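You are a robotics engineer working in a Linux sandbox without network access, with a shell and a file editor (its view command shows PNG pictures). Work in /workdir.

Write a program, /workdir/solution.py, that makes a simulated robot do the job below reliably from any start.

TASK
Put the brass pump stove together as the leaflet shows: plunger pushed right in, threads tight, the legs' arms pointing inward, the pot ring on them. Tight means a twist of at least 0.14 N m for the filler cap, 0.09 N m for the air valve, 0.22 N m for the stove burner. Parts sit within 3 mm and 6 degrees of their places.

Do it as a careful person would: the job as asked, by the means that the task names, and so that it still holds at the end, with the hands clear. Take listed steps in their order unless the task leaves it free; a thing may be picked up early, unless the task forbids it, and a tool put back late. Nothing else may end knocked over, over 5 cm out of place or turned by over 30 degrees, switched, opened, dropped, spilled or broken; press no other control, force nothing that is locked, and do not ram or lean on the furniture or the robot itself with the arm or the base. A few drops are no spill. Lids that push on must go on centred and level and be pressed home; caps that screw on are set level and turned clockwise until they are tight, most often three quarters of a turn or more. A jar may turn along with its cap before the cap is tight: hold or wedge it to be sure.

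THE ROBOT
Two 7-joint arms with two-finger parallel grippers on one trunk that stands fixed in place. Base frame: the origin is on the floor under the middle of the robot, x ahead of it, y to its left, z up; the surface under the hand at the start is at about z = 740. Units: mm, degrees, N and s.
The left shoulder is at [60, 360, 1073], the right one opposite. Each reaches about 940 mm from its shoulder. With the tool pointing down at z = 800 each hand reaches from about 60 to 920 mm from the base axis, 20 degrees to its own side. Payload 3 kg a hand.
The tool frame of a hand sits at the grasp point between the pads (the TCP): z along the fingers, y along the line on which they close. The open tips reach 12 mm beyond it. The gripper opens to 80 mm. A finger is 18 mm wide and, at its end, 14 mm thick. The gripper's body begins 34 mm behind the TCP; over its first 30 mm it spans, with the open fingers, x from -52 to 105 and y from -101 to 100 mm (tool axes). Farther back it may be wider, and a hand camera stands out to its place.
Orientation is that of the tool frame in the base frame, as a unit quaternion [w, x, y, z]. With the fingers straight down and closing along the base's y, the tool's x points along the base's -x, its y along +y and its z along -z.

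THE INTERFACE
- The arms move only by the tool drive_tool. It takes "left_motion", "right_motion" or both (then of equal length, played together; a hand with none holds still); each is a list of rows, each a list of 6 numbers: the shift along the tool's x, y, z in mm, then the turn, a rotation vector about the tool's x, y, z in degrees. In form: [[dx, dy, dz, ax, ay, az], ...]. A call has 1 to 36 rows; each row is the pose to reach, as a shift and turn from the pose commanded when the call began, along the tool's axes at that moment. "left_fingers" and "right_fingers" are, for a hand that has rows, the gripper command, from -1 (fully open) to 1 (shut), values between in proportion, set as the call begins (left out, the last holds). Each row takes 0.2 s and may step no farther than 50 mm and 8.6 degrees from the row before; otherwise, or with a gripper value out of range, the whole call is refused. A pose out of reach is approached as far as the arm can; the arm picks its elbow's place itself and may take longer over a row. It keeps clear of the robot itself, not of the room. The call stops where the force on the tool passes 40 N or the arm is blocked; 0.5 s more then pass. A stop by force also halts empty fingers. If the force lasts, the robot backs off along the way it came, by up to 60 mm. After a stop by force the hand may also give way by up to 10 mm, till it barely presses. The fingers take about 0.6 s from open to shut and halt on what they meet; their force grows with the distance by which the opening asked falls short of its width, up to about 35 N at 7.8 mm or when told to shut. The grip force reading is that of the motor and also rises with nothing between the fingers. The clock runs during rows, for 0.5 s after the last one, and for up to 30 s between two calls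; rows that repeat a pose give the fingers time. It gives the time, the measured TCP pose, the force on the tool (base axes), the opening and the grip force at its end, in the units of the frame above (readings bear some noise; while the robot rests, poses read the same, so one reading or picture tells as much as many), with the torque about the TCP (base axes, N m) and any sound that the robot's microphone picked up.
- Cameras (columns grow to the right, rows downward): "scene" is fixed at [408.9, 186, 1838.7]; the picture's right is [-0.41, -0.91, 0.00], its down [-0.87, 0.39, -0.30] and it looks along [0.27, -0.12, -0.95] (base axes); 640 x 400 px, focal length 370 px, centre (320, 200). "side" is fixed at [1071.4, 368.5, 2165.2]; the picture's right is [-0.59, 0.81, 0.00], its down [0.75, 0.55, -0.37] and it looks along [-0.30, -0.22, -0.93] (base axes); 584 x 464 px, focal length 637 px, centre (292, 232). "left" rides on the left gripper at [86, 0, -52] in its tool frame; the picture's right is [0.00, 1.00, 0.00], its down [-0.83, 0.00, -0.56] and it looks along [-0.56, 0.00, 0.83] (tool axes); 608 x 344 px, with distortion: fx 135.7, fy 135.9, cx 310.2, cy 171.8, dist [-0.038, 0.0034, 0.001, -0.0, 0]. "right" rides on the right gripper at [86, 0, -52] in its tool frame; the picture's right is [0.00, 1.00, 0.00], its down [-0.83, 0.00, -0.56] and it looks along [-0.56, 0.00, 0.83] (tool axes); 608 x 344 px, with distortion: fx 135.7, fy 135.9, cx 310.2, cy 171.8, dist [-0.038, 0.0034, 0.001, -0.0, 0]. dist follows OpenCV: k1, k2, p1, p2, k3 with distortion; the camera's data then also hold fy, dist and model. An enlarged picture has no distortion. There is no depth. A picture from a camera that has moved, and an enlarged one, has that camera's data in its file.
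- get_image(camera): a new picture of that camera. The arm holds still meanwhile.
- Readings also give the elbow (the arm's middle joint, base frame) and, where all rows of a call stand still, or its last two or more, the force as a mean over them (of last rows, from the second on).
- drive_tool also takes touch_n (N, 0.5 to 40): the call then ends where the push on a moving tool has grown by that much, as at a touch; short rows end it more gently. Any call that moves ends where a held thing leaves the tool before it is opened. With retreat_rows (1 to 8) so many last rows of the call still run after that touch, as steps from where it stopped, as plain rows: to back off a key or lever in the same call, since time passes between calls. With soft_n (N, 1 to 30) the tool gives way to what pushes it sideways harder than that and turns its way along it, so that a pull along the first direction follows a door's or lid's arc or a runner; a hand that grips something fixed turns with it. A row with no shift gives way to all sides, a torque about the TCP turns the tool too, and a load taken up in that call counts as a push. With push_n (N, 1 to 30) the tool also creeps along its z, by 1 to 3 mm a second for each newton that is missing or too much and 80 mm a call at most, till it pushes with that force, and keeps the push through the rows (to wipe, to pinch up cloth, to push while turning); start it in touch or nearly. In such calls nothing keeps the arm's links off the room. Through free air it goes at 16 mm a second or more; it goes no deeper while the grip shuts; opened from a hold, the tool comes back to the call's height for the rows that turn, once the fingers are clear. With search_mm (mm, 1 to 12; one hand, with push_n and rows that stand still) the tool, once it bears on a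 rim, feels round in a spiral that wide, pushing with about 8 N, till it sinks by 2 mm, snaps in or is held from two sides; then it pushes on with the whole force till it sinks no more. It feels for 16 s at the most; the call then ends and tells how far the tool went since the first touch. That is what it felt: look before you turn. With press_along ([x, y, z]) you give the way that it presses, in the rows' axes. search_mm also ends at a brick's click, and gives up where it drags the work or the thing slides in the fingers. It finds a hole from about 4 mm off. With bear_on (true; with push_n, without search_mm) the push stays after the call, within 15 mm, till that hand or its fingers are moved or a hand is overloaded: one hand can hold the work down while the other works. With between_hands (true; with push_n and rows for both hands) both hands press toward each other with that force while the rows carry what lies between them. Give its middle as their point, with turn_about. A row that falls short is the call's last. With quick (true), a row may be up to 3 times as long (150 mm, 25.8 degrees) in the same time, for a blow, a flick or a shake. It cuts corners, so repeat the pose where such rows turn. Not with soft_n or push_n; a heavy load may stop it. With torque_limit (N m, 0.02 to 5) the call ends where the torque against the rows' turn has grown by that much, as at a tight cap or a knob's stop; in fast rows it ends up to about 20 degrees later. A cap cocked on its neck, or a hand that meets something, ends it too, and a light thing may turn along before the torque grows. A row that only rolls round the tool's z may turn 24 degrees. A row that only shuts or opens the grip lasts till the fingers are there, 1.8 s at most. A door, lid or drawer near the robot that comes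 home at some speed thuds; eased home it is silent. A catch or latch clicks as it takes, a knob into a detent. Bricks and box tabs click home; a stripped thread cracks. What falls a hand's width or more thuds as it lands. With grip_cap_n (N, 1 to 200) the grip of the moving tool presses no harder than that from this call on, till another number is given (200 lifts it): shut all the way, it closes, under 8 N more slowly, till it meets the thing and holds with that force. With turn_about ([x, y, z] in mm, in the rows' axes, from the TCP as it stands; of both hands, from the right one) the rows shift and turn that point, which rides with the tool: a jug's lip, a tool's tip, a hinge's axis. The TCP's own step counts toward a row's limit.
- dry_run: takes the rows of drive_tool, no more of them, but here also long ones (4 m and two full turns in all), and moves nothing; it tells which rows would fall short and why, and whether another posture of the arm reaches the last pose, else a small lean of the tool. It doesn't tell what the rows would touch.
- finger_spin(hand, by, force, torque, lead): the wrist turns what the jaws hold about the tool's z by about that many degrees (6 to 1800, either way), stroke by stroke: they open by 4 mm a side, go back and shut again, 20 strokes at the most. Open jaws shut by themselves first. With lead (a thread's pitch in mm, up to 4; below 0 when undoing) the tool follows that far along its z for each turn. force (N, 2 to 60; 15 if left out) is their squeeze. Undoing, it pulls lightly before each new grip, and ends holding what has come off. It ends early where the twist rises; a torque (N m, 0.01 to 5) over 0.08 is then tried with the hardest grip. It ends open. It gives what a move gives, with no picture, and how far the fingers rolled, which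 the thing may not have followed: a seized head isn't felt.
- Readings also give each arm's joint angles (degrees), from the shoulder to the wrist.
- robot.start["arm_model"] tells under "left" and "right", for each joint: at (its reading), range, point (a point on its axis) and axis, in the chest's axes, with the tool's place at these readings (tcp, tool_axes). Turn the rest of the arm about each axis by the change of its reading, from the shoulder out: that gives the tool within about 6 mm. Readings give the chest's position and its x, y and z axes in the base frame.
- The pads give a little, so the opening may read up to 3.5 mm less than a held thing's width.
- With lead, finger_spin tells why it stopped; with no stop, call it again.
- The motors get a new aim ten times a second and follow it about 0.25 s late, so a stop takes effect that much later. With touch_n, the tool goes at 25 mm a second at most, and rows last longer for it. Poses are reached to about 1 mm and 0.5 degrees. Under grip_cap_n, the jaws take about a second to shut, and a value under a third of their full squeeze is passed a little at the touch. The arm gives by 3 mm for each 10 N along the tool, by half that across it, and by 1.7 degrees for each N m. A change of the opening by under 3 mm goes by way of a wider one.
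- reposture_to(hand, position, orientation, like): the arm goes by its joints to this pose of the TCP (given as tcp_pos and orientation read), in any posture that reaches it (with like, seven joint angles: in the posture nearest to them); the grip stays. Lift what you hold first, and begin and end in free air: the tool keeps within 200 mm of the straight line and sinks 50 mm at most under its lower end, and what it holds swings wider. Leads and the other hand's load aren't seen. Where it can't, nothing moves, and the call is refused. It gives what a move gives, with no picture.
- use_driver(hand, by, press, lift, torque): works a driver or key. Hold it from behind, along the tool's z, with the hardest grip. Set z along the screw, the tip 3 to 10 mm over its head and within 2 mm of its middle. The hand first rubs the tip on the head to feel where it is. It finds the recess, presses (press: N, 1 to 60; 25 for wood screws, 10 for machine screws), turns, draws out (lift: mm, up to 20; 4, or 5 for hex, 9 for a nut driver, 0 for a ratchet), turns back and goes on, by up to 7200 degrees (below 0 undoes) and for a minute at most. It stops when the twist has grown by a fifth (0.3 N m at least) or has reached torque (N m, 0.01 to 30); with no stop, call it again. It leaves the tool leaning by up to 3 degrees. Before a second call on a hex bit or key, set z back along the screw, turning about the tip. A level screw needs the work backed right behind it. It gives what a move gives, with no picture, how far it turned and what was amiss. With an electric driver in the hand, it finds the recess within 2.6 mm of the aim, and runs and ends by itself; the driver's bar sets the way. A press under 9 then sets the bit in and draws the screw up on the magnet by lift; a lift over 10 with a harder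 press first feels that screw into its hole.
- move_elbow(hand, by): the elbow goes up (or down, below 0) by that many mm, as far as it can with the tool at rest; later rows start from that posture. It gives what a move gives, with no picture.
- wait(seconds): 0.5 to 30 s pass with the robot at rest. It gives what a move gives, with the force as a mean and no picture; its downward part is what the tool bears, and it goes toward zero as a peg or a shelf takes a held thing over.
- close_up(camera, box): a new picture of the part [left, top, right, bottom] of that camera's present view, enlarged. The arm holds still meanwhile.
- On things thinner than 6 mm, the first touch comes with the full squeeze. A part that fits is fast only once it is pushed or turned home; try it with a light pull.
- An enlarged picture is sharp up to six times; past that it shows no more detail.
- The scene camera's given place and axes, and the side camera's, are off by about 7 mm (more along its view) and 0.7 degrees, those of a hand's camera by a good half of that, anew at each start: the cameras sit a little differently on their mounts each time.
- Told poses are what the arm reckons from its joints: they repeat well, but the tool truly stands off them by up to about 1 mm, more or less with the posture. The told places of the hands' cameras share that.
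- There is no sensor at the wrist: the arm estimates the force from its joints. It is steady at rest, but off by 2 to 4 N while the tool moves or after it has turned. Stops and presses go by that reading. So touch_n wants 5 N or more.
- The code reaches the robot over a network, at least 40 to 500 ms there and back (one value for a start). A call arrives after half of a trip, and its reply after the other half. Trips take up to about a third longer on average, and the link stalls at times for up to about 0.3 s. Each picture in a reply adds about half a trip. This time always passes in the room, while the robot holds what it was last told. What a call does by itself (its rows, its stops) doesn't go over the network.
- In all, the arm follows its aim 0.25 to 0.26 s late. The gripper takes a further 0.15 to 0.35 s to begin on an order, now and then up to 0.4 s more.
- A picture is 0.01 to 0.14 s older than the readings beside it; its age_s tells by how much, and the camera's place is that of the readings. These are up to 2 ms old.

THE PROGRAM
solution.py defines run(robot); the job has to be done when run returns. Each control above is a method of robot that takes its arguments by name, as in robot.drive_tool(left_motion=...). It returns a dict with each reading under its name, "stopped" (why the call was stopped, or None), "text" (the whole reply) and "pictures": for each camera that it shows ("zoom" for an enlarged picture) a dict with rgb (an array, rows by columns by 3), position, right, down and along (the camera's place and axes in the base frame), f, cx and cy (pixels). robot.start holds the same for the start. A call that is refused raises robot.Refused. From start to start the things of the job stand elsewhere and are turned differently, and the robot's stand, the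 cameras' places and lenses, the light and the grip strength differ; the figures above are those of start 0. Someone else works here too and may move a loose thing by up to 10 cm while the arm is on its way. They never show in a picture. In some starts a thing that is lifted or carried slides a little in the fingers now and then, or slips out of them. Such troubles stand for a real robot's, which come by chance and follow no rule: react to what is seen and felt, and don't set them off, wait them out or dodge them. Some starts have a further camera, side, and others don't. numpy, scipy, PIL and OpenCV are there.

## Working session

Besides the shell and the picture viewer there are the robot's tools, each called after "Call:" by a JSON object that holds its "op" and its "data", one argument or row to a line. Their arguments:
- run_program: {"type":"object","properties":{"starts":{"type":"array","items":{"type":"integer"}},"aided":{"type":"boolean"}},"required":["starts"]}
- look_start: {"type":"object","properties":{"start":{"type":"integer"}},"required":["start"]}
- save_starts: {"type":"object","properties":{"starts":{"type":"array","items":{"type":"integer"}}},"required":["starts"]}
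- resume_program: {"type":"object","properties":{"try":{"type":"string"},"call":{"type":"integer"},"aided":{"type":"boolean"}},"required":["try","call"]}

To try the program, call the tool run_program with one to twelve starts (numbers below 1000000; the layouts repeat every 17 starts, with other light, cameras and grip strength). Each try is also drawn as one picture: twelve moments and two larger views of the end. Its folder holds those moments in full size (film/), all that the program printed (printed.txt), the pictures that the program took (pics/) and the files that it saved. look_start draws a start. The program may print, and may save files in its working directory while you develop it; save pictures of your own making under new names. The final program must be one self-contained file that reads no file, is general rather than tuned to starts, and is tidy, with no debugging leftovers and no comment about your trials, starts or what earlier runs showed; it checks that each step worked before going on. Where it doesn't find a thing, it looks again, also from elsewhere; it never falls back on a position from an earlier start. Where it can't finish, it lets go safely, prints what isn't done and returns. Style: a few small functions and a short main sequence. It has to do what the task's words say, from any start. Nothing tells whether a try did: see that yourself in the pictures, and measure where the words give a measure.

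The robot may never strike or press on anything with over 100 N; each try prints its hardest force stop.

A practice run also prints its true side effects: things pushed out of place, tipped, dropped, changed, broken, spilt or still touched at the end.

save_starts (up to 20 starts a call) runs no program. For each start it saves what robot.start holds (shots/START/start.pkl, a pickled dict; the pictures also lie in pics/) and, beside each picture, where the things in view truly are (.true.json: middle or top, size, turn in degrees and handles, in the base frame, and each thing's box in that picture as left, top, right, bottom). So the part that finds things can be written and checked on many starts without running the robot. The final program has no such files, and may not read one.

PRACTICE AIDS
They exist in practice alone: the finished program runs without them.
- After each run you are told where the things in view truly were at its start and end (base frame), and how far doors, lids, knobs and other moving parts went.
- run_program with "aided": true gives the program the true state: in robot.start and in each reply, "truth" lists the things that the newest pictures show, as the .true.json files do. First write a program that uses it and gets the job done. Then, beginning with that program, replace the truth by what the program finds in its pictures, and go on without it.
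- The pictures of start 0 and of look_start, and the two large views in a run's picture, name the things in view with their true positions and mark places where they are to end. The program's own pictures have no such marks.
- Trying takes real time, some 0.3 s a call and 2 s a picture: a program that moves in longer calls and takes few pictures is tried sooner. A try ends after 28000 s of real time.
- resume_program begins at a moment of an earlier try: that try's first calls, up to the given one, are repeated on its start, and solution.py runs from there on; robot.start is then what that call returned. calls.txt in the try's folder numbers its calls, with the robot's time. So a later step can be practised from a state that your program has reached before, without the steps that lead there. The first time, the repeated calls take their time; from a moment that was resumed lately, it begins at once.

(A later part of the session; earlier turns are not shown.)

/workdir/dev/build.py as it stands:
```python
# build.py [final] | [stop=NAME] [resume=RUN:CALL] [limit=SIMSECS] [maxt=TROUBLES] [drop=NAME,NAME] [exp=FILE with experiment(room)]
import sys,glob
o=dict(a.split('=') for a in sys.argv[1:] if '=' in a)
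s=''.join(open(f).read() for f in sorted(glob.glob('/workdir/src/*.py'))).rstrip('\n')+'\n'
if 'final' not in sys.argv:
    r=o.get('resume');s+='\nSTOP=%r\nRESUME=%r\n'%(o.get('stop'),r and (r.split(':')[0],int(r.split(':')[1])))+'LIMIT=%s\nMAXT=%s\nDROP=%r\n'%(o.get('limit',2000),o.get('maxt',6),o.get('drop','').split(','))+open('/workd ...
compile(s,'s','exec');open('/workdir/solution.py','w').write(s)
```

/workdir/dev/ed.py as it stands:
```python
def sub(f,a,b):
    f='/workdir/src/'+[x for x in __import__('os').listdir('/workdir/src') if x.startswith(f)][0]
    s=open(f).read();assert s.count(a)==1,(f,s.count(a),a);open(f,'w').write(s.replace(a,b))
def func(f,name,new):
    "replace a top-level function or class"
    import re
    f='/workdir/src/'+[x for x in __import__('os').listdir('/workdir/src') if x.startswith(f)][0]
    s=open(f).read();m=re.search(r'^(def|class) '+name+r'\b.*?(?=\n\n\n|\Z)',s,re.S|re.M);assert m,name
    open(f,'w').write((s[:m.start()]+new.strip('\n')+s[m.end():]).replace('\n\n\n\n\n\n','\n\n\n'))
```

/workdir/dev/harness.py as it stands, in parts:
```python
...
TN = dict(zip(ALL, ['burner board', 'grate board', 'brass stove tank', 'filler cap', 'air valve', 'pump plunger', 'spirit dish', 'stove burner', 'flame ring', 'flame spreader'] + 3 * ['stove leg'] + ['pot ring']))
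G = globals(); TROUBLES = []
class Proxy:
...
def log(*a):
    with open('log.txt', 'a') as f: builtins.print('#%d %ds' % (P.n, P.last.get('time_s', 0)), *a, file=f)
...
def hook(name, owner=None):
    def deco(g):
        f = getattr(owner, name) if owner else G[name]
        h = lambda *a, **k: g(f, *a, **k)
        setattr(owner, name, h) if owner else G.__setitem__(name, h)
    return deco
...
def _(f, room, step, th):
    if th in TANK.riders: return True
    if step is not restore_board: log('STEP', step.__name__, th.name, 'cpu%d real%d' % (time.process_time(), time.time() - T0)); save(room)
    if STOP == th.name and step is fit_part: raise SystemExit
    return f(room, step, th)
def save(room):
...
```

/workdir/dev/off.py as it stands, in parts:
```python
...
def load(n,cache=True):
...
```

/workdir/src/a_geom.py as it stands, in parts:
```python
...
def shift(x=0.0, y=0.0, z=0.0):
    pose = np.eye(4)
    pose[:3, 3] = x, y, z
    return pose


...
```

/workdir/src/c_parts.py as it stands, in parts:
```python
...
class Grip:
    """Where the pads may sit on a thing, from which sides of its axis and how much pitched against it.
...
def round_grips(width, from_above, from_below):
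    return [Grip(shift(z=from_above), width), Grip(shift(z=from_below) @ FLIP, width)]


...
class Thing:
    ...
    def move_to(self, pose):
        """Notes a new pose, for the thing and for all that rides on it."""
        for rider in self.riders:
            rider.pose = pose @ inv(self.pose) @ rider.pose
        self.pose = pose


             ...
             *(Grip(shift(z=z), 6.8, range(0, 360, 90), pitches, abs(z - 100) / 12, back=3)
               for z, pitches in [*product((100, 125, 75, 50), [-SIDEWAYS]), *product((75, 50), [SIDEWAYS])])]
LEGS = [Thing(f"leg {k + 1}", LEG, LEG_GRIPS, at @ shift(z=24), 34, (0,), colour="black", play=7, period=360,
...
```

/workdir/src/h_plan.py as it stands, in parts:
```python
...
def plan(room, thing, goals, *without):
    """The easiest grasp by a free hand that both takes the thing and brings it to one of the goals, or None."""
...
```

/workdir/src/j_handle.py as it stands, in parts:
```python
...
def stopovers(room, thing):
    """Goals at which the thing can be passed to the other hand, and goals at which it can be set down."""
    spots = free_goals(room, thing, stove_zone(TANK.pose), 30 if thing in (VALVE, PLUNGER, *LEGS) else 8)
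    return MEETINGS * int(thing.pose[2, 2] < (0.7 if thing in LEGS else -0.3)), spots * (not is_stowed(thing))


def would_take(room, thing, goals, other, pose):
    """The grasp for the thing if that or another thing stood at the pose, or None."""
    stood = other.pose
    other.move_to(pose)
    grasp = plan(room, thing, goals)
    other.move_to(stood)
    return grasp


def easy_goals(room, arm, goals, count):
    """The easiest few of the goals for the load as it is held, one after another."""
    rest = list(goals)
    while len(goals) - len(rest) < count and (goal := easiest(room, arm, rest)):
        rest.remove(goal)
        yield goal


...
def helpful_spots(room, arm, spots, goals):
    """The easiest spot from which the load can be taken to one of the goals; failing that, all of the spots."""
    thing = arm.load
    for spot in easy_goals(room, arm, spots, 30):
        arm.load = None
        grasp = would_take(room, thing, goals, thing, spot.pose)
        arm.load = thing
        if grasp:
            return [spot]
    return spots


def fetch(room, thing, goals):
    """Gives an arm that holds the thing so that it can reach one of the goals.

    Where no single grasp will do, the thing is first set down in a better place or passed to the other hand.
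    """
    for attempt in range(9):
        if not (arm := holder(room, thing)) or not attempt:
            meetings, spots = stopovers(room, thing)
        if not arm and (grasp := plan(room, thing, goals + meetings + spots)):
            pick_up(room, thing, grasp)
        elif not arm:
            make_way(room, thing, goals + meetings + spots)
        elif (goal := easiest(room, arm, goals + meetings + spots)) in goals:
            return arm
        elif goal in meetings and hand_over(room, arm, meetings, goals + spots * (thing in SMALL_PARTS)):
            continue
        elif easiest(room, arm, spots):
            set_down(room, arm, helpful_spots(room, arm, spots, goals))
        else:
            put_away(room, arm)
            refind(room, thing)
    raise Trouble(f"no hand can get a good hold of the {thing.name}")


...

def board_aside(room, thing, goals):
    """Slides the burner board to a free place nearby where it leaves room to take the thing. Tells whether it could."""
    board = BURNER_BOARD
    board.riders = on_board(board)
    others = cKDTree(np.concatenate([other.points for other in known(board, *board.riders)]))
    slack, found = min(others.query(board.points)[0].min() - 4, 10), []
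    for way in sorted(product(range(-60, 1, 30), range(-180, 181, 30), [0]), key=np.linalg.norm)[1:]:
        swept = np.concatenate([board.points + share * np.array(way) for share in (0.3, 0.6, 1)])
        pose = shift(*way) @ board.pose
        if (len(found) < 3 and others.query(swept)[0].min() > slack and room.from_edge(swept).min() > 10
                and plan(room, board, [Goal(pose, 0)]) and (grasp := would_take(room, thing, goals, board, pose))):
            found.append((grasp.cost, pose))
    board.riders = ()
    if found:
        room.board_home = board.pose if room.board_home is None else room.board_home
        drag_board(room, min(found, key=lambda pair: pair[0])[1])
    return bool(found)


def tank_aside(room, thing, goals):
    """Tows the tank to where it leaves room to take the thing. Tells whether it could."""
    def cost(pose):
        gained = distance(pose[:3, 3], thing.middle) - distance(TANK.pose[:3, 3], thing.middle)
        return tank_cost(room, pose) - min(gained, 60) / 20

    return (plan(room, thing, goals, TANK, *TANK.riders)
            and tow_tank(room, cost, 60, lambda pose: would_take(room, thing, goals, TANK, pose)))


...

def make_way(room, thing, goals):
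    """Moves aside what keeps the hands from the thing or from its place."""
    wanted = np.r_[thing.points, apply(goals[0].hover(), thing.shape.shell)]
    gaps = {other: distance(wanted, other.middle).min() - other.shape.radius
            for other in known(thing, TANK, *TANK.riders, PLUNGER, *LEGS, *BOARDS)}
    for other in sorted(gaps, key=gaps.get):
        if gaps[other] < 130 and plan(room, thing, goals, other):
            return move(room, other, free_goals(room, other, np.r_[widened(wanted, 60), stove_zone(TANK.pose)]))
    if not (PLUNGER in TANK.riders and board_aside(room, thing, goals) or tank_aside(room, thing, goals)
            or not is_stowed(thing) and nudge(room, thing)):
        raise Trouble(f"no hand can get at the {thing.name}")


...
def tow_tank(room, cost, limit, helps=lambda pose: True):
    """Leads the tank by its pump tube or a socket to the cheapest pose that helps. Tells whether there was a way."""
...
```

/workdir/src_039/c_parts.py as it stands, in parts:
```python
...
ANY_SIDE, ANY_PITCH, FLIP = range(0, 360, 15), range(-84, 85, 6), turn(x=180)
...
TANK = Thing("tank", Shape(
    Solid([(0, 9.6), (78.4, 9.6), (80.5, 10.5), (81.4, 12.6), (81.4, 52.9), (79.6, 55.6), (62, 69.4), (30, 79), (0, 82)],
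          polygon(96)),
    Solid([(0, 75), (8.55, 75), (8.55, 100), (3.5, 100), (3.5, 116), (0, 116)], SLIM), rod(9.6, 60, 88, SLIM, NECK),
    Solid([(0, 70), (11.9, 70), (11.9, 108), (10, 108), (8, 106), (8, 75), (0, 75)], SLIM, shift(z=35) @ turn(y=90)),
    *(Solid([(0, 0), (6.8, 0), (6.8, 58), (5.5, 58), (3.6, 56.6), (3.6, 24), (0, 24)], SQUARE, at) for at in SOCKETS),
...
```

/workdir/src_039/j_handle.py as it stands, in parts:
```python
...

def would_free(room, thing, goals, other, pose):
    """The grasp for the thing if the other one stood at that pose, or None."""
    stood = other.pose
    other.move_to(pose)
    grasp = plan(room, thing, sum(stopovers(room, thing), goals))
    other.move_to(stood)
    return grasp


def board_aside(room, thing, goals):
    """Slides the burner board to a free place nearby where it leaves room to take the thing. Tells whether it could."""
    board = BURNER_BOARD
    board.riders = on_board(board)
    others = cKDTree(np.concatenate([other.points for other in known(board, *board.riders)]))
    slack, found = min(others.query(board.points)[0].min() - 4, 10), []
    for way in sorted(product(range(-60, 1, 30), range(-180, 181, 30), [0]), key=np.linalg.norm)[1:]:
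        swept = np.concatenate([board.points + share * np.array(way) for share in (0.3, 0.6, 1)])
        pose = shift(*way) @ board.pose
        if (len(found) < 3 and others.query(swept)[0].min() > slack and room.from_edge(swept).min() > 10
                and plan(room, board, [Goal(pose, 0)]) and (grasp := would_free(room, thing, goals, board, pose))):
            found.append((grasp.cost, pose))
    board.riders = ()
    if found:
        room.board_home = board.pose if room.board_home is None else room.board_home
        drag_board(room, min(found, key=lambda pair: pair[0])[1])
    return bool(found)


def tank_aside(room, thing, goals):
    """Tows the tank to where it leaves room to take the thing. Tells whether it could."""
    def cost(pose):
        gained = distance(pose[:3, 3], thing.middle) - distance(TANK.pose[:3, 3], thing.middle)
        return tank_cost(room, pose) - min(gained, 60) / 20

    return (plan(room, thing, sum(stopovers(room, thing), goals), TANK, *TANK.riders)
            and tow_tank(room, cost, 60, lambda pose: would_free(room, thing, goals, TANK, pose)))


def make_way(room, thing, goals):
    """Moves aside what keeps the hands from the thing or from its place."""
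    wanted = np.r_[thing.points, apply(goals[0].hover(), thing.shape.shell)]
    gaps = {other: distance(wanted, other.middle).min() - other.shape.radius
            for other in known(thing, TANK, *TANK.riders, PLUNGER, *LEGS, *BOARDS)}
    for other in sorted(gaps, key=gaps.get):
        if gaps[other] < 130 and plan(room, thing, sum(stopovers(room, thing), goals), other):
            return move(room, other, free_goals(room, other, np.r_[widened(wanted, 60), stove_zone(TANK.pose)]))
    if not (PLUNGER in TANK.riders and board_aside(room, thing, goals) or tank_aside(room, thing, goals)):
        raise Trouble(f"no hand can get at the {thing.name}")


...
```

```bash
cd /workdir/dev; export OMP_NUM_THREADS=1; python - <<'EOF'
from ed import *
sub('c','Grip(shift(z=from_below) @ FLIP, width)]','Grip(shift(z=from_below) @ FLIP, width, pitches=range(-24, 85, 6))]')
sub('c','(100, 125, 75, 50)','(100, 112, 75, 50)')
EOF
cat t6all.sh; cd ..; timeout 575 sh dev/t6all.sh 0 1 2 3 4 5 6 7 8 9 10 11 12 13 14 15 16 2>&1 | cut -c1-330
```

```text
export OMP_NUM_THREADS=1; cd /workdir/dev; echo "$@" | tr ' ' '\n' | xargs -P2 -I{} sh -c 'timeout 280 python t6.py {} 2>&1 | tail -4 | grep . || echo {} timeout'
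1 cpu39 sim734 tank:L tank:R cap:L valv:L burn:R>(768,-372,90) plun:R dish:L burn:R ring:R spre:R^23>^23 1:R^13>^11 2:R^13>^11 3:R^13>^11 pot:L>
0 cpu89 sim862 burn:L>(656,156,0) dish:R>(688,-484,-45) tank:R^11 tank:R tank:R^12 tank:R^11 valv:L^11>^11(752,156,45) tank:L cap:L^17>^12 valv:L plun:R>^15 dish:R burn:L ring:R spre:R 1:R^7>^5 2:R^7>^5 3:R^7>^6 pot:L>
3 cpu28 sim737 tank:L tank:L tank:R cap:L^13!>^36 valv:L plun:R dish:L burn:R ring:R spre:R 1:R^13>^11 2:R^13>^11 3:R^7>^6 pot:L>
2 cpu82 sim951 burn:R>(736,-484,-45) tank:L^12 tank:R tank:R tank:L cap:L pot:L>(752,492,90) valv:L^29>^29 plun:R dish:L burn:R ring:R boar:R (725,-401) spre:R^29>^29(624,-228,-135) spre:R boar:R (755,-311) 1:R^13>^12 2:R^7>^5 3:R^13>^11 pot:L>
4 cpu41 sim744 tank:L tank:R tank:L cap:L valv:L^23>^24 plun:R dish:L burn:R^35>^35 ring:R spre:L^25>^5 1:R^7>^5 2:R^7>^6 3:R^7>^5 pot:L>
5 cpu57 sim780 burn:L^42>^30(640,460,-45) spre:R>(704,-468,-45) tank:R tank:R cap:L valv:L^5>^6 plun:R dish:L^8>^24 burn:L ring:R spre:R 1:R^7>^5 2:R^7>^6 3:R^7>^6 pot:L>
6 cpu21 sim696 tank:L cap:L valv:L plun:R dish:L burn:R tank:L ring:R spre:R 1:R^7>^5 2:R^7>^5 3:R^7>^5 pot:L>
8 cpu44 sim719 burn:R>(688,-420,-45) tank:R^11 cap:L^32 valv:L plun:R dish:L burn:R ring:R spre:L 1:R^7>^6 2:R^7>^5 3:R pot:L>
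7 cpu53 sim730 burn:R>(704,-468,-45) spre:L>(656,204,0) tank:R cap:L^27>^6 valv:L plun:R>^14 dish:L burn:R ring:R spre:L 1:R^7>^6 2:R^7>^5 3:R^7>^5 pot:L>
10 cpu18 sim678 tank:L cap:L valv:L plun:R dish:L burn:R ring:R spre:R^5>^5 1:R^7>^5 2:R^7>^5 3:R^7>^5 pot:L>
9 cpu69 sim841 dish:L>(768,444,45) tank:R tank:L tank:R tank:R cap:L valv:L plun:R dish:L burn:R^4>^78 ring:R spre:R>^90 spre:L^89 1:R^7>^6 2:R^7>^6 3:R^7>^5 pot:L>
11 cpu51 sim590 tank:L tank:R cap:L tank:R valv:L^29>^29 plun:R dish:L burn:R^5>^6 ring:R nudge- TROUBLE no hand can get at the flame spreader
12 cpu86 sim826 burn:L>^90 burn:R^89>(624,-484,135) dish:L>(784,444,90) tank:L^12 tank:R tank:L tank:L cap:L valv:L plun:R dish:L burn:R ring:R spre:R 1:R^7>^6 2:R^7>^6 3:R^7>^5 pot:L^8>
14 cpu47 sim843 tank:L tank:R tank:L tank:L cap:L^7>^24 valv:L plun:R dish:L boar:R (748,-416) burn:R^35>^35 boar:R (748,-266) ring:R spre:R^6>^88 spre:L^89 1:R^7>^5 2:R^7>^5 3:R^7>^5 pot:L>
13 cpu145 sim835 cap:L^5>^5 valv:L^11>^11 burn:L^22!>^84 plun:R tank:L tank:L dish:L burn:R>^89 burn:L^89 tank:L ring:R spre:R^5>^5 1:R^7>^5 2:R^7>^5 3:R^7>^5 pot:L>
15 cpu56 sim845 cap:L>(704,316,45) tank:L tank:L tank:L tank:L cap:L valv:L plun:R dish:L burn:L ring:R boar:R (745,-230) boar:R (745,-260) spre:R^29!>^29 boar:R (745,-200) 1:R^13>^11 2:R^7>^5 3:R^7>^5 pot:L>
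16 cpu56 sim827 tank:R tank:L tank:R tank:L cap:L^5>^90 cap:R^89 valv:R burn:R>(656,-500,0) plun:R dish:L burn:R ring:R spre:R! 1:R^13>^11 2:R^7>^5 3:R^7>^5 pot:L>
```

```bash
cd /workdir/dev; export OMP_NUM_THREADS=1; python - <<'EOF'
from ed import *
func('j','would_take','')
sub('j','''    thing = arm.load
    for spot in easy_goals(room, arm, spots, 30):
        arm.load = None
        grasp = would_take(room, thing, goals, thing, spot.pose)
        arm.load = thing
''','''    thing, held = arm.load, arm.load.pose
    for spot in easy_goals(room, arm, spots, 30):
        arm.load, thing.pose = None, spot.pose
        grasp = plan(room, thing, goals)
        arm.load, thing.pose = thing, held
''')
sub('j','''def board_aside(''','''def would_free(room, thing, goals, other, pose):
    """The grasp for the thing if the other one stood at that pose, or None."""
    stood = other.pose
    other.move_to(pose)
    grasp = plan(room, thing, sum(stopovers(room, thing), goals))
    other.move_to(stood)
    return grasp


def board_aside(''')
sub('j','would_take(room, thing, goals, board, pose)','would_free(room, thing, goals, board, pose)')
sub('j','''    return (plan(room, thing, goals, TANK, *TANK.riders)
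            and tow_tank(room, cost, 60, lambda pose: would_take(room, thing, goals, TANK, pose)))''','''    return (plan(room, thing, sum(stopovers(room, thing), goals), TANK, *TANK.riders)
            and tow_tank(room, cost, 60, lambda pose: would_free(room, thing, goals, TANK, pose)))''')
sub('j','plan(room, thing, goals, other)','plan(room, thing, sum(stopovers(room, thing), goals), other)')
sub('j','make_way(room, thing, goals + meetings + spots)','make_way(room, thing, goals)')
EOF
cd ..; timeout 575 sh dev/t6all.sh 11 2 2>&1 | cut -c1-330; python dev/build.py "drop=air valve,leg 1,leg 3,pot ring" limit=3000 maxt=14
```

```text
11 cpu62 sim827 tank:L tank:R cap:L tank:R valv:L^29>^29 plun:R dish:L burn:R^5>^6 ring:R boar:R (744,-431) spre:R^35>^35(624,-276,-135) spre:R boar:R (744,-251) 1:R^8>^6 2:R^8>^5 3:R^8>^6 pot:L^7>
2 cpu78 sim919 burn:R>(736,-484,-45) tank:L^12 tank:R tank:R tank:L cap:L pot:L>(752,492,90) valv:L^29>^29 plun:R dish:L burn:R ring:R boar:R (755,-431) spre:R^17>^18 boar:R (755,-311) 1:R^13>^12 2:R^7>^5 3:R^13>^11 pot:L>
```

```bash
cd /workdir; sed -i "s/^    return f(room, step, th)$/    return f(room, step, th) or bool(log('GAVE UP', th.name)) or DROP0 != ['']/; s/^G = globals(); TROUBLES = \[\]/G = globals(); TROUBLES = []; DROP0 = list(DROP)/" dev/harness.py; cat >> dev/harness.py <<'EOF'
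@hook('nudge')
def _(f, room, th):
    log(' nudge', th.name, th.middle); r = f(room, th); log(' nudged', r); return r
@hook('put_away')
def _(f, room, arm):
    log(' put_away', arm.load.name); return f(room, arm)
EOF
python dev/build.py "drop=air valve,leg 1,leg 3,pot ring" limit=3000 maxt=20
```

```text
(no output)
```

Call:
{"op": "run_program", "data": {
  "starts": [57,61,52,54,59,58],
  "aided": true
}}

```text
start 57: the program ran to its end; ended at 1402 s after 686 calls; force stops 0; side effects: ps leg0 is still touched; picture: runs/040_start57/film.png
truly, at the start (base frame, mm): brass stove tank middle [815.0, 9.0, 798.0], turned -138.0 degrees; pump plunger middle [651.0, -327.0, 773.0], turned 178.0 degrees; spirit dish middle [673.0, 205.0, 758.0], turned -90.0 degrees; flame ring middle [731.0, -324.0, 761.0], turned -92.0 degrees; flame spreader middle [698.0, -428.0, 760.0], turned 115.0 degrees; stove leg middle [826.0, -307.0, 838.0], turned -2.0 degrees; stove leg middle [824.0, -367.0, 838.0], turned -2.0 degrees; stove leg middle [822.0, -427.0, 838.0], turned -2.0 degrees; pot ring middle [810.0, 280.0, 768.0], turned -90.0 degrees; filler cap middle [646.0, 119.0, 751.0], turned -104.0 degrees; air valve middle [600.0, 223.0, 754.0], turned -157.0 degrees; stove burner middle [586.0, -20.0, 774.0], turned 0.0 degrees; burner board middle [746.0, -325.0, 761.0], turned -92.0 degrees; grate board middle [765.0, 280.0, 752.0], turned -90.0 degrees
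truly, at the end (base frame, mm): brass stove tank middle [661.0, -110.0, 798.0], turned -86.0 degrees; pump plunger middle [667.0, -188.0, 775.0], turned -176.0 degrees; spirit dish middle [661.0, -105.0, 846.0], turned -116.0 degrees; flame ring middle [661.0, -104.0, 898.0], turned -73.0 degrees; flame spreader middle [660.0, -104.0, 911.0], turned 133.0 degrees; stove leg middle [559.0, -326.0, 1109.0], turned -90.0 degrees; stove leg middle [822.0, -423.0, 838.0], turned -3.0 degrees; stove leg middle [818.0, -483.0, 838.0], turned -3.0 degrees; pot ring middle [810.0, 280.0, 768.0], turned -90.0 degrees; filler cap middle [610.0, -80.0, 830.0], turned -40.0 degrees; air valve middle [610.0, -80.0, 847.0], turned 125.0 degrees; stove burner middle [661.0, -105.0, 877.0], turned -34.0 degrees; burner board middle [745.0, -379.0, 761.0], turned -93.0 degrees; grate board middle [765.0, 280.0, 752.0], turned -90.0 degrees
Trouble: the air valve has slipped out of the fingers.
Trouble: no hand can get a good hold of the air valve.
Trouble: the flame ring has moved.
Trouble: the flame spreader has moved.
Trouble: the leg 1 has slipped out of the fingers.
Trouble: the burner board has moved.
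Trouble: there is no free way for the right arm.
Trouble: there is no free way for the right arm.
Trouble: there is no free way for the right arm.
Trouble: there is no free way for the right arm.
Trouble: there is no free way for the right arm.
Trouble: the burner board cannot be taken hold of.
Trouble: there is no free way for the right arm.
Trouble: there is no free way for the right arm.
Trouble: there is no free way for the right arm.
Trouble: there is no free way for the right arm.
Trouble: there is no free way for the right arm.
Trouble: there is no free way for the right arm.
Trouble: there is no view of the burner board.
Trouble: there is no free way for the right arm.
Trouble: there is no free way for the right arm.
Trouble: there is no free way for the right arm.
Trouble: there is no free way for the right arm.
Trouble: there is no free way for the right arm.
Trouble: there is no free way for the right arm.

start 61: the program ran to its end; ended at 1796 s after 892 calls; force stops 0; side effects: ps leg2 is still touched; picture: runs/040_start61/film.png
truly, at the start (base frame, mm): brass stove tank middle [776.0, 22.0, 798.0], turned -112.0 degrees; pump plunger middle [651.0, -283.0, 773.0], turned -179.0 degrees; spirit dish middle [600.0, 386.0, 746.0], turned -132.0 degrees; flame ring middle [731.0, -276.0, 761.0], turned -89.0 degrees; flame spreader middle [592.0, -333.0, 748.0], turned -77.0 degrees; stove leg middle [824.0, -254.0, 838.0], turned 1.0 degrees; stove leg middle [825.0, -314.0, 838.0], turned 1.0 degrees; stove leg middle [827.0, -374.0, 838.0], turned 1.0 degrees; pot ring middle [820.0, 323.0, 768.0], turned -94.0 degrees; filler cap middle [627.0, 492.0, 751.0], turned 72.0 degrees; air valve middle [696.0, 198.0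, 754.0], turned -142.0 degrees; stove burner middle [598.0, 83.0, 774.0], turned 133.0 degrees; burner board middle [746.0, -275.0, 761.0], turned -89.0 degrees
truly, at the end (base frame, mm): brass stove tank middle [674.0, -12.0, 798.0], turned -90.0 degrees; pump plunger middle [673.0, -90.0, 775.0], turned 178.0 degrees; spirit dish middle [674.0, -7.0, 846.0], turned -165.0 degrees; flame ring middle [674.0, -7.0, 898.0], turned -60.0 degrees; flame spreader middle [674.0, -6.0, 911.0], turned -50.0 degrees; stove leg middle [730.0, -40.0, 850.0], turned -30.0 degrees; stove leg middle [675.0, 60.0, 850.0], turned 90.0 degrees; stove leg middle [664.0, -87.0, 1005.0], turned 180.0 degrees; pot ring middle [807.0, 356.0, 766.0], turned -112.0 degrees; filler cap middle [625.0, 22.0, 830.0], turned 60.0 degrees; air valve middle [625.0, 22.0, 847.0], turned 61.0 degrees; stove burner middle [674.0, -6.0, 877.0], turned 103.0 degrees; burner board middle [746.0, -274.0, 761.0], turned -89.0 degrees; grate board middle [775.0, 326.0, 752.0], turned -94.0 degrees
Trouble: the air valve has slipped out of the fingers.
Trouble: the fingers missed the air valve.
Trouble: the air valve is not where it was thought to be.
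Trouble: the flame ring has slipped out of the fingers.
Trouble: the flame spreader has slipped out of the fingers.
Trouble: the leg 1 has slipped out of the fingers.
Trouble: the leg 1 sits 7.5 mm and 2 degrees off its place.
Trouble: the leg 3 has slipped out of the fingers.
Trouble: the robot refused: row 1 steps farther than a row can; nothing moved.
Trouble: the robot refused: row 1 steps farther than a row can; nothing moved.
Trouble: there is no free way for the right arm.
Trouble: the robot refused: row 1 steps farther than a row can; nothing moved.
Trouble: the robot refused: row 1 steps farther than a row can; nothing moved.
Trouble: there is no free way for the right arm.
Trouble: the pot ring has slipped out of the fingers.
Trouble: there is no free way for the right arm.
Trouble: there is no free way for the right arm.
Trouble: there is no free way for the right arm.
Trouble: there is no free way for the right arm.
Trouble: there is no free way for the right arm.
Trouble: there is no free way for the right arm.
Not done: the leg 3 is not in its place.
Not done: the pot ring is not in its place.

start 52: the program ran to its end; ended at 3007 s after 1617 calls; force stops 0; side effects: none; picture: runs/040_start52/film.png
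truly, at the start (base frame, mm): brass stove tank middle [776.0, 99.0, 798.0], turned -108.0 degrees; pump plunger middle [661.0, -214.0, 773.0], turned -173.0 degrees; spirit dish middle [645.0, 367.0, 758.0], turned 142.0 degrees; flame ring middle [742.0, -172.0, 761.0], turned 92.0 degrees; flame spreader middle [827.0, -113.0, 760.0], turned -28.0 degrees; stove leg middle [831.0, -168.0, 838.0], turned 7.0 degrees; stove leg middle [838.0, -228.0, 838.0], turned 7.0 degrees; stove leg middle [845.0, -288.0, 838.0], turned 7.0 degrees; pot ring middle [777.0, 392.0, 768.0], turned -99.0 degrees; filler cap middle [572.0, 357.0, 751.0], turned 50.0 degrees; air valve middle [754.0, 504.0, 766.0], turned -10.0 degrees; stove burner middle [644.0, -312.0, 786.0], turned 111.0 degrees; burner board middle [754.0, -198.0, 761.0], turned -83.0 degrees; grate board middle [732.0, 399.0, 752.0], turned -99.0 degrees
truly, at the end (base frame, mm): brass stove tank middle [657.0, 59.0, 798.0], turned -88.0 degrees; pump plunger middle [661.0, -214.0, 773.0], turned -173.0 degrees; spirit dish middle [646.0, 367.0, 758.0], turned 142.0 degrees; flame ring middle [742.0, -172.0, 761.0], turned 92.0 degrees; flame spreader middle [827.0, -113.0, 760.0], turned -28.0 degrees; stove leg middle [831.0, -168.0, 838.0], turned 7.0 degrees; stove leg middle [838.0, -228.0, 838.0], turned 7.0 degrees; stove leg middle [845.0, -288.0, 838.0], turned 7.0 degrees; pot ring middle [777.0, 392.0, 768.0], turned -99.0 degrees; filler cap middle [608.0, 91.0, 830.0], turned 22.0 degrees; air valve middle [676.0, 263.0, 745.0], turned -43.0 degrees; stove burner middle [644.0, -312.0, 786.0], turned 111.0 degrees; grate board middle [732.0, 399.0, 752.0], turned -99.0 degrees; stove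 leaflet middle [1123.0, 226.0, 873.0], turned -85.0 degrees; burner board middle [754.0, -198.0, 761.0], turned -83.0 degrees
Trouble: the air valve has slipped out of the fingers.
Trouble: no hand can get a good hold of the air valve.
Trouble: no hand can get a good hold of the air valve.
Trouble: no hand can get a good hold of the air valve.
Trouble: no hand can get a good hold of the air valve.
Trouble: no hand can get a good hold of the air valve.

start 54: the program ran to its end; ended at 1970 s after 1220 calls; force stops 0; side effects: ps air on the floor; picture: runs/040_start54/film.png
truly, at the start (base frame, mm): brass stove tank middle [811.0, 85.0, 798.0], turned 16.0 degrees; pump plunger middle [651.0, -206.0, 773.0], turned -180.0 degrees; spirit dish middle [589.0, 448.0, 746.0], turned 162.0 degrees; flame ring middle [739.0, -217.0, 761.0], turned -1.0 degrees; flame spreader middle [687.0, -360.0, 748.0], turned 146.0 degrees; stove leg middle [824.0, -180.0, 838.0], turned 0.0 degrees; stove leg middle [824.0, -240.0, 838.0], turned 0.0 degrees; stove leg middle [824.0, -300.0, 838.0], turned 0.0 degrees; pot ring middle [823.0, 357.0, 768.0], turned -87.0 degrees; filler cap middle [889.0, 226.0, 757.0], turned -2.0 degrees; air valve middle [568.0, 380.0, 754.0], turned 116.0 degrees; stove burner middle [794.0, -373.0, 774.0], turned 145.0 degrees; burner board middle [745.0, -200.0, 761.0], turned -90.0 degrees; grate board middle [778.0, 354.0, 752.0], turned -87.0 degrees
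truly, at the end (base frame, mm): brass stove tank middle [650.0, 65.0, 798.0], turned -84.0 degrees; pump plunger middle [651.0, -206.0, 773.0], turned -180.0 degrees; spirit dish middle [589.0, 448.0, 746.0], turned 162.0 degrees; flame ring middle [739.0, -217.0, 761.0], turned -1.0 degrees; flame spreader middle [687.0, -360.0, 748.0], turned 146.0 degrees; stove leg middle [824.0, -180.0, 838.0], turned 0.0 degrees; stove leg middle [824.0, -240.0, 838.0], turned 0.0 degrees; stove leg middle [824.0, -300.0, 838.0], turned 0.0 degrees; pot ring middle [823.0, 357.0, 768.0], turned -87.0 degrees; filler cap middle [599.0, 93.0, 830.0], turned -73.0 degrees; air valve middle [454.0, 667.0, 5.0], turned -174.0 degrees; stove burner middle [794.0, -373.0, 774.0], turned 145.0 degrees; grate board middle [778.0, 354.0, 752.0], turned -87.0 degrees; burner board middle [745.0, -200.0, 761.0], turned -90.0 degrees
Trouble: the air valve has slipped out of the fingers.
Trouble: the air valve is nowhere to be seen.
Trouble: the air valve is nowhere to be seen.
Trouble: the air valve is nowhere to be seen.
Trouble: the air valve is nowhere to be seen.
Trouble: the air valve is nowhere to be seen.
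Trouble: the air valve is nowhere to be seen.
Trouble: the air valve is nowhere to be seen.
Trouble: the air valve is nowhere to be seen.
Trouble: there is no view of the air valve.
Trouble: there is no view of the air valve.
Trouble: there is no view of the air valve.
Trouble: there is no view of the air valve.
Trouble: there is no view of the air valve.
Trouble: there is no view of the air valve.
Trouble: there is no view of the air valve.
Trouble: there is no view of the air valve.
Trouble: there is no view of the air valve.
Trouble: there is no view of the air valve.
Trouble: there is no view of the air valve.
Trouble: there is no view of the air valve.
Trouble: there is no view of the air valve.

start 59: the program ran to its end; ended at 1489 s after 631 calls; force stops 0; side effects: ps leg0 is still touched; picture: runs/040_start59/film.png
truly, at the start (base frame, mm): brass stove tank middle [884.0, 28.0, 798.0], turned -100.0 degrees; pump plunger middle [651.0, -256.0, 773.0], turned -180.0 degrees; spirit dish middle [714.0, 517.0, 746.0], turned -44.0 degrees; flame ring middle [733.0, -203.0, 761.0], turned -105.0 degrees; flame spreader middle [585.0, -91.0, 748.0], turned -121.0 degrees; stove leg middle [824.0, -230.0, 838.0], turned 0.0 degrees; stove leg middle [824.0, -290.0, 838.0], turned 0.0 degrees; stove leg middle [824.0, -350.0, 838.0], turned 0.0 degrees; pot ring middle [792.0, 362.0, 768.0], turned -96.0 degrees; filler cap middle [653.0, 244.0, 757.0], turned -73.0 degrees; air valve middle [651.0, 452.0, 766.0], turned 50.0 degrees; stove burner middle [728.0, 6.0, 774.0], turned -120.0 degrees; burner board middle [745.0, -250.0, 761.0], turned -90.0 degrees
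truly, at the end (base frame, mm): brass stove tank middle [659.0, 67.0, 798.0], turned -91.0 degrees; pump plunger middle [658.0, -16.0, 775.0], turned 0.0 degrees; spirit dish middle [660.0, 72.0, 846.0], turned 30.0 degrees; flame ring middle [808.0, -246.0, 761.0], turned -108.0 degrees; flame spreader middle [659.0, 73.0, 911.0], turned -122.0 degrees; stove leg middle [563.0, -350.0, 1094.0], turned 180.0 degrees; stove leg middle [824.0, -290.0, 838.0], turned 0.0 degrees; stove leg middle [824.0, -350.0, 838.0], turned 0.0 degrees; pot ring middle [793.0, 362.0, 768.0], turned -96.0 degrees; filler cap middle [611.0, 101.0, 830.0], turned -45.0 degrees; air valve middle [611.0, 101.0, 847.0], turned -1.0 degrees; stove burner middle [660.0, 72.0, 877.0], turned -142.0 degrees; grate board middle [748.0, 367.0, 752.0], turned -96.0 degrees; burner board middle [745.0, -250.0, 761.0], turned -90.0 degrees
Trouble: the air valve has slipped out of the fingers.
Trouble: the flame ring is not where it was thought to be.
Trouble: no hand can get at the flame ring.
Trouble: no hand can get at the flame ring.
Trouble: no hand can get at the flame ring.
Trouble: no hand can get at the flame ring.
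Trouble: no hand can get at the flame ring.
Trouble: no hand can get at the flame ring.
Trouble: the leg 1 has slipped out of the fingers.
Trouble: there is no free way for the right arm.
Trouble: there is no free way for the right arm.
Trouble: there is no free way for the right arm.
Trouble: there is no free way for the right arm.
Trouble: there is no free way for the right arm.
Trouble: there is no free way for the right arm.
Trouble: no hand can get at the leg 2.
Trouble: there is no free way for the right arm.
Trouble: there is no free way for the right arm.
Trouble: there is no free way for the right arm.
Trouble: there is no free way for the right arm.
Trouble: there is no free way for the right arm.
Trouble: there is no free way for the right arm.

start 58: the program ran to its end; ended at 883 s after 527 calls; force stops 0; side effects: ps air on the floor; picture: runs/040_start58/film.png
truly, at the start (base frame, mm): brass stove tank middle [865.0, 10.0, 798.0], turned -90.0 degrees; pump plunger middle [649.0, -307.0, 773.0], turned -178.0 degrees; spirit dish middle [633.0, 99.0, 746.0], turned 39.0 degrees; flame ring middle [728.0, -299.0, 761.0], turned -88.0 degrees; flame spreader middle [660.0, -77.0, 748.0], turned 142.0 degrees; stove leg middle [822.0, -276.0, 838.0], turned 2.0 degrees; stove leg middle [823.0, -336.0, 838.0], turned 2.0 degrees; stove leg middle [825.0, -396.0, 838.0], turned 2.0 degrees; pot ring middle [799.0, 288.0, 768.0], turned -90.0 degrees; filler cap middle [760.0, 155.0, 757.0], turned 71.0 degrees; air valve middle [572.0, 221.0, 754.0], turned 66.0 degrees; stove burner middle [733.0, -97.0, 774.0], turned -152.0 degrees; grate board middle [754.0, 288.0, 752.0], turned -90.0 degrees
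truly, at the end (base frame, mm): brass stove tank middle [675.0, -41.0, 798.0], turned -100.0 degrees; pump plunger middle [649.0, -307.0, 773.0], turned -178.0 degrees; spirit dish middle [633.0, 99.0, 746.0], turned 39.0 degrees; flame ring middle [728.0, -299.0, 761.0], turned -88.0 degrees; flame spreader middle [656.0, 205.0, 760.0], turned 142.0 degrees; stove leg middle [822.0, -276.0, 838.0], turned 2.0 degrees; stove leg middle [823.0, -336.0, 838.0], turned 2.0 degrees; stove leg middle [825.0, -396.0, 838.0], turned 2.0 degrees; pot ring middle [799.0, 288.0, 768.0], turned -90.0 degrees; filler cap middle [633.0, 0.0, 830.0], turned 141.0 degrees; air valve middle [975.0, -298.0, 5.0], turned 163.0 degrees; stove burner middle [703.0, -468.0, 774.0], turned 163.0 degrees; grate board middle [754.0, 288.0, 752.0], turned -90.0 degrees; burner board middle [743.0, -298.0, 761.0], turned -88.0 degrees; stove leaflet middle [1067.0, 73.0, 873.0], turned -90.0 degrees
Trouble: the air valve has slipped out of the fingers.
Trouble: the air valve is nowhere to be seen.
Trouble: there is no view of the air valve.
Trouble: there is no view of the air valve.
Trouble: there is no view of the air valve.
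Trouble: there is no view of the air valve.
Trouble: there is no view of the air valve.
Trouble: there is no view of the air valve.
Trouble: there is no view of the air valve.
Trouble: there is no view of the air valve.
Trouble: there is no view of the air valve.
Trouble: there is no view of the air valve.
Trouble: there is no view of the air valve.
Trouble: there is no view of the air valve.
Trouble: there is no view of the air valve.
Trouble: there is no view of the air valve.
Trouble: there is no view of the air valve.
Trouble: there is no view of the air valve.
Trouble: there is no view of the air valve.
Trouble: there is no view of the air valve.
Trouble: there is no view of the air valve.
Trouble: there is no view of the air valve.
```

```bash
cd /workdir; ls; ls -d */ | head -50; wc -l src/*.py
```

```text
dev
lay.py
mont.py
pics
runs
shots
solution.py
src
src_035
src_039
src_lift
start0
v
dev/
pics/
runs/
shots/
src/
src_035/
src_039/
src_lift/
start0/
v/
   89 src/a_geom.py
  100 src/b_shape.py
  146 src/c_parts.py
  164 src/d_vision.py
  168 src/e_arm.py
   54 src/f_calib.py
  207 src/g_find.py
  201 src/h_plan.py
  165 src/i_look.py
  401 src/j_handle.py
  206 src/k_job.py
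 1901 total
```

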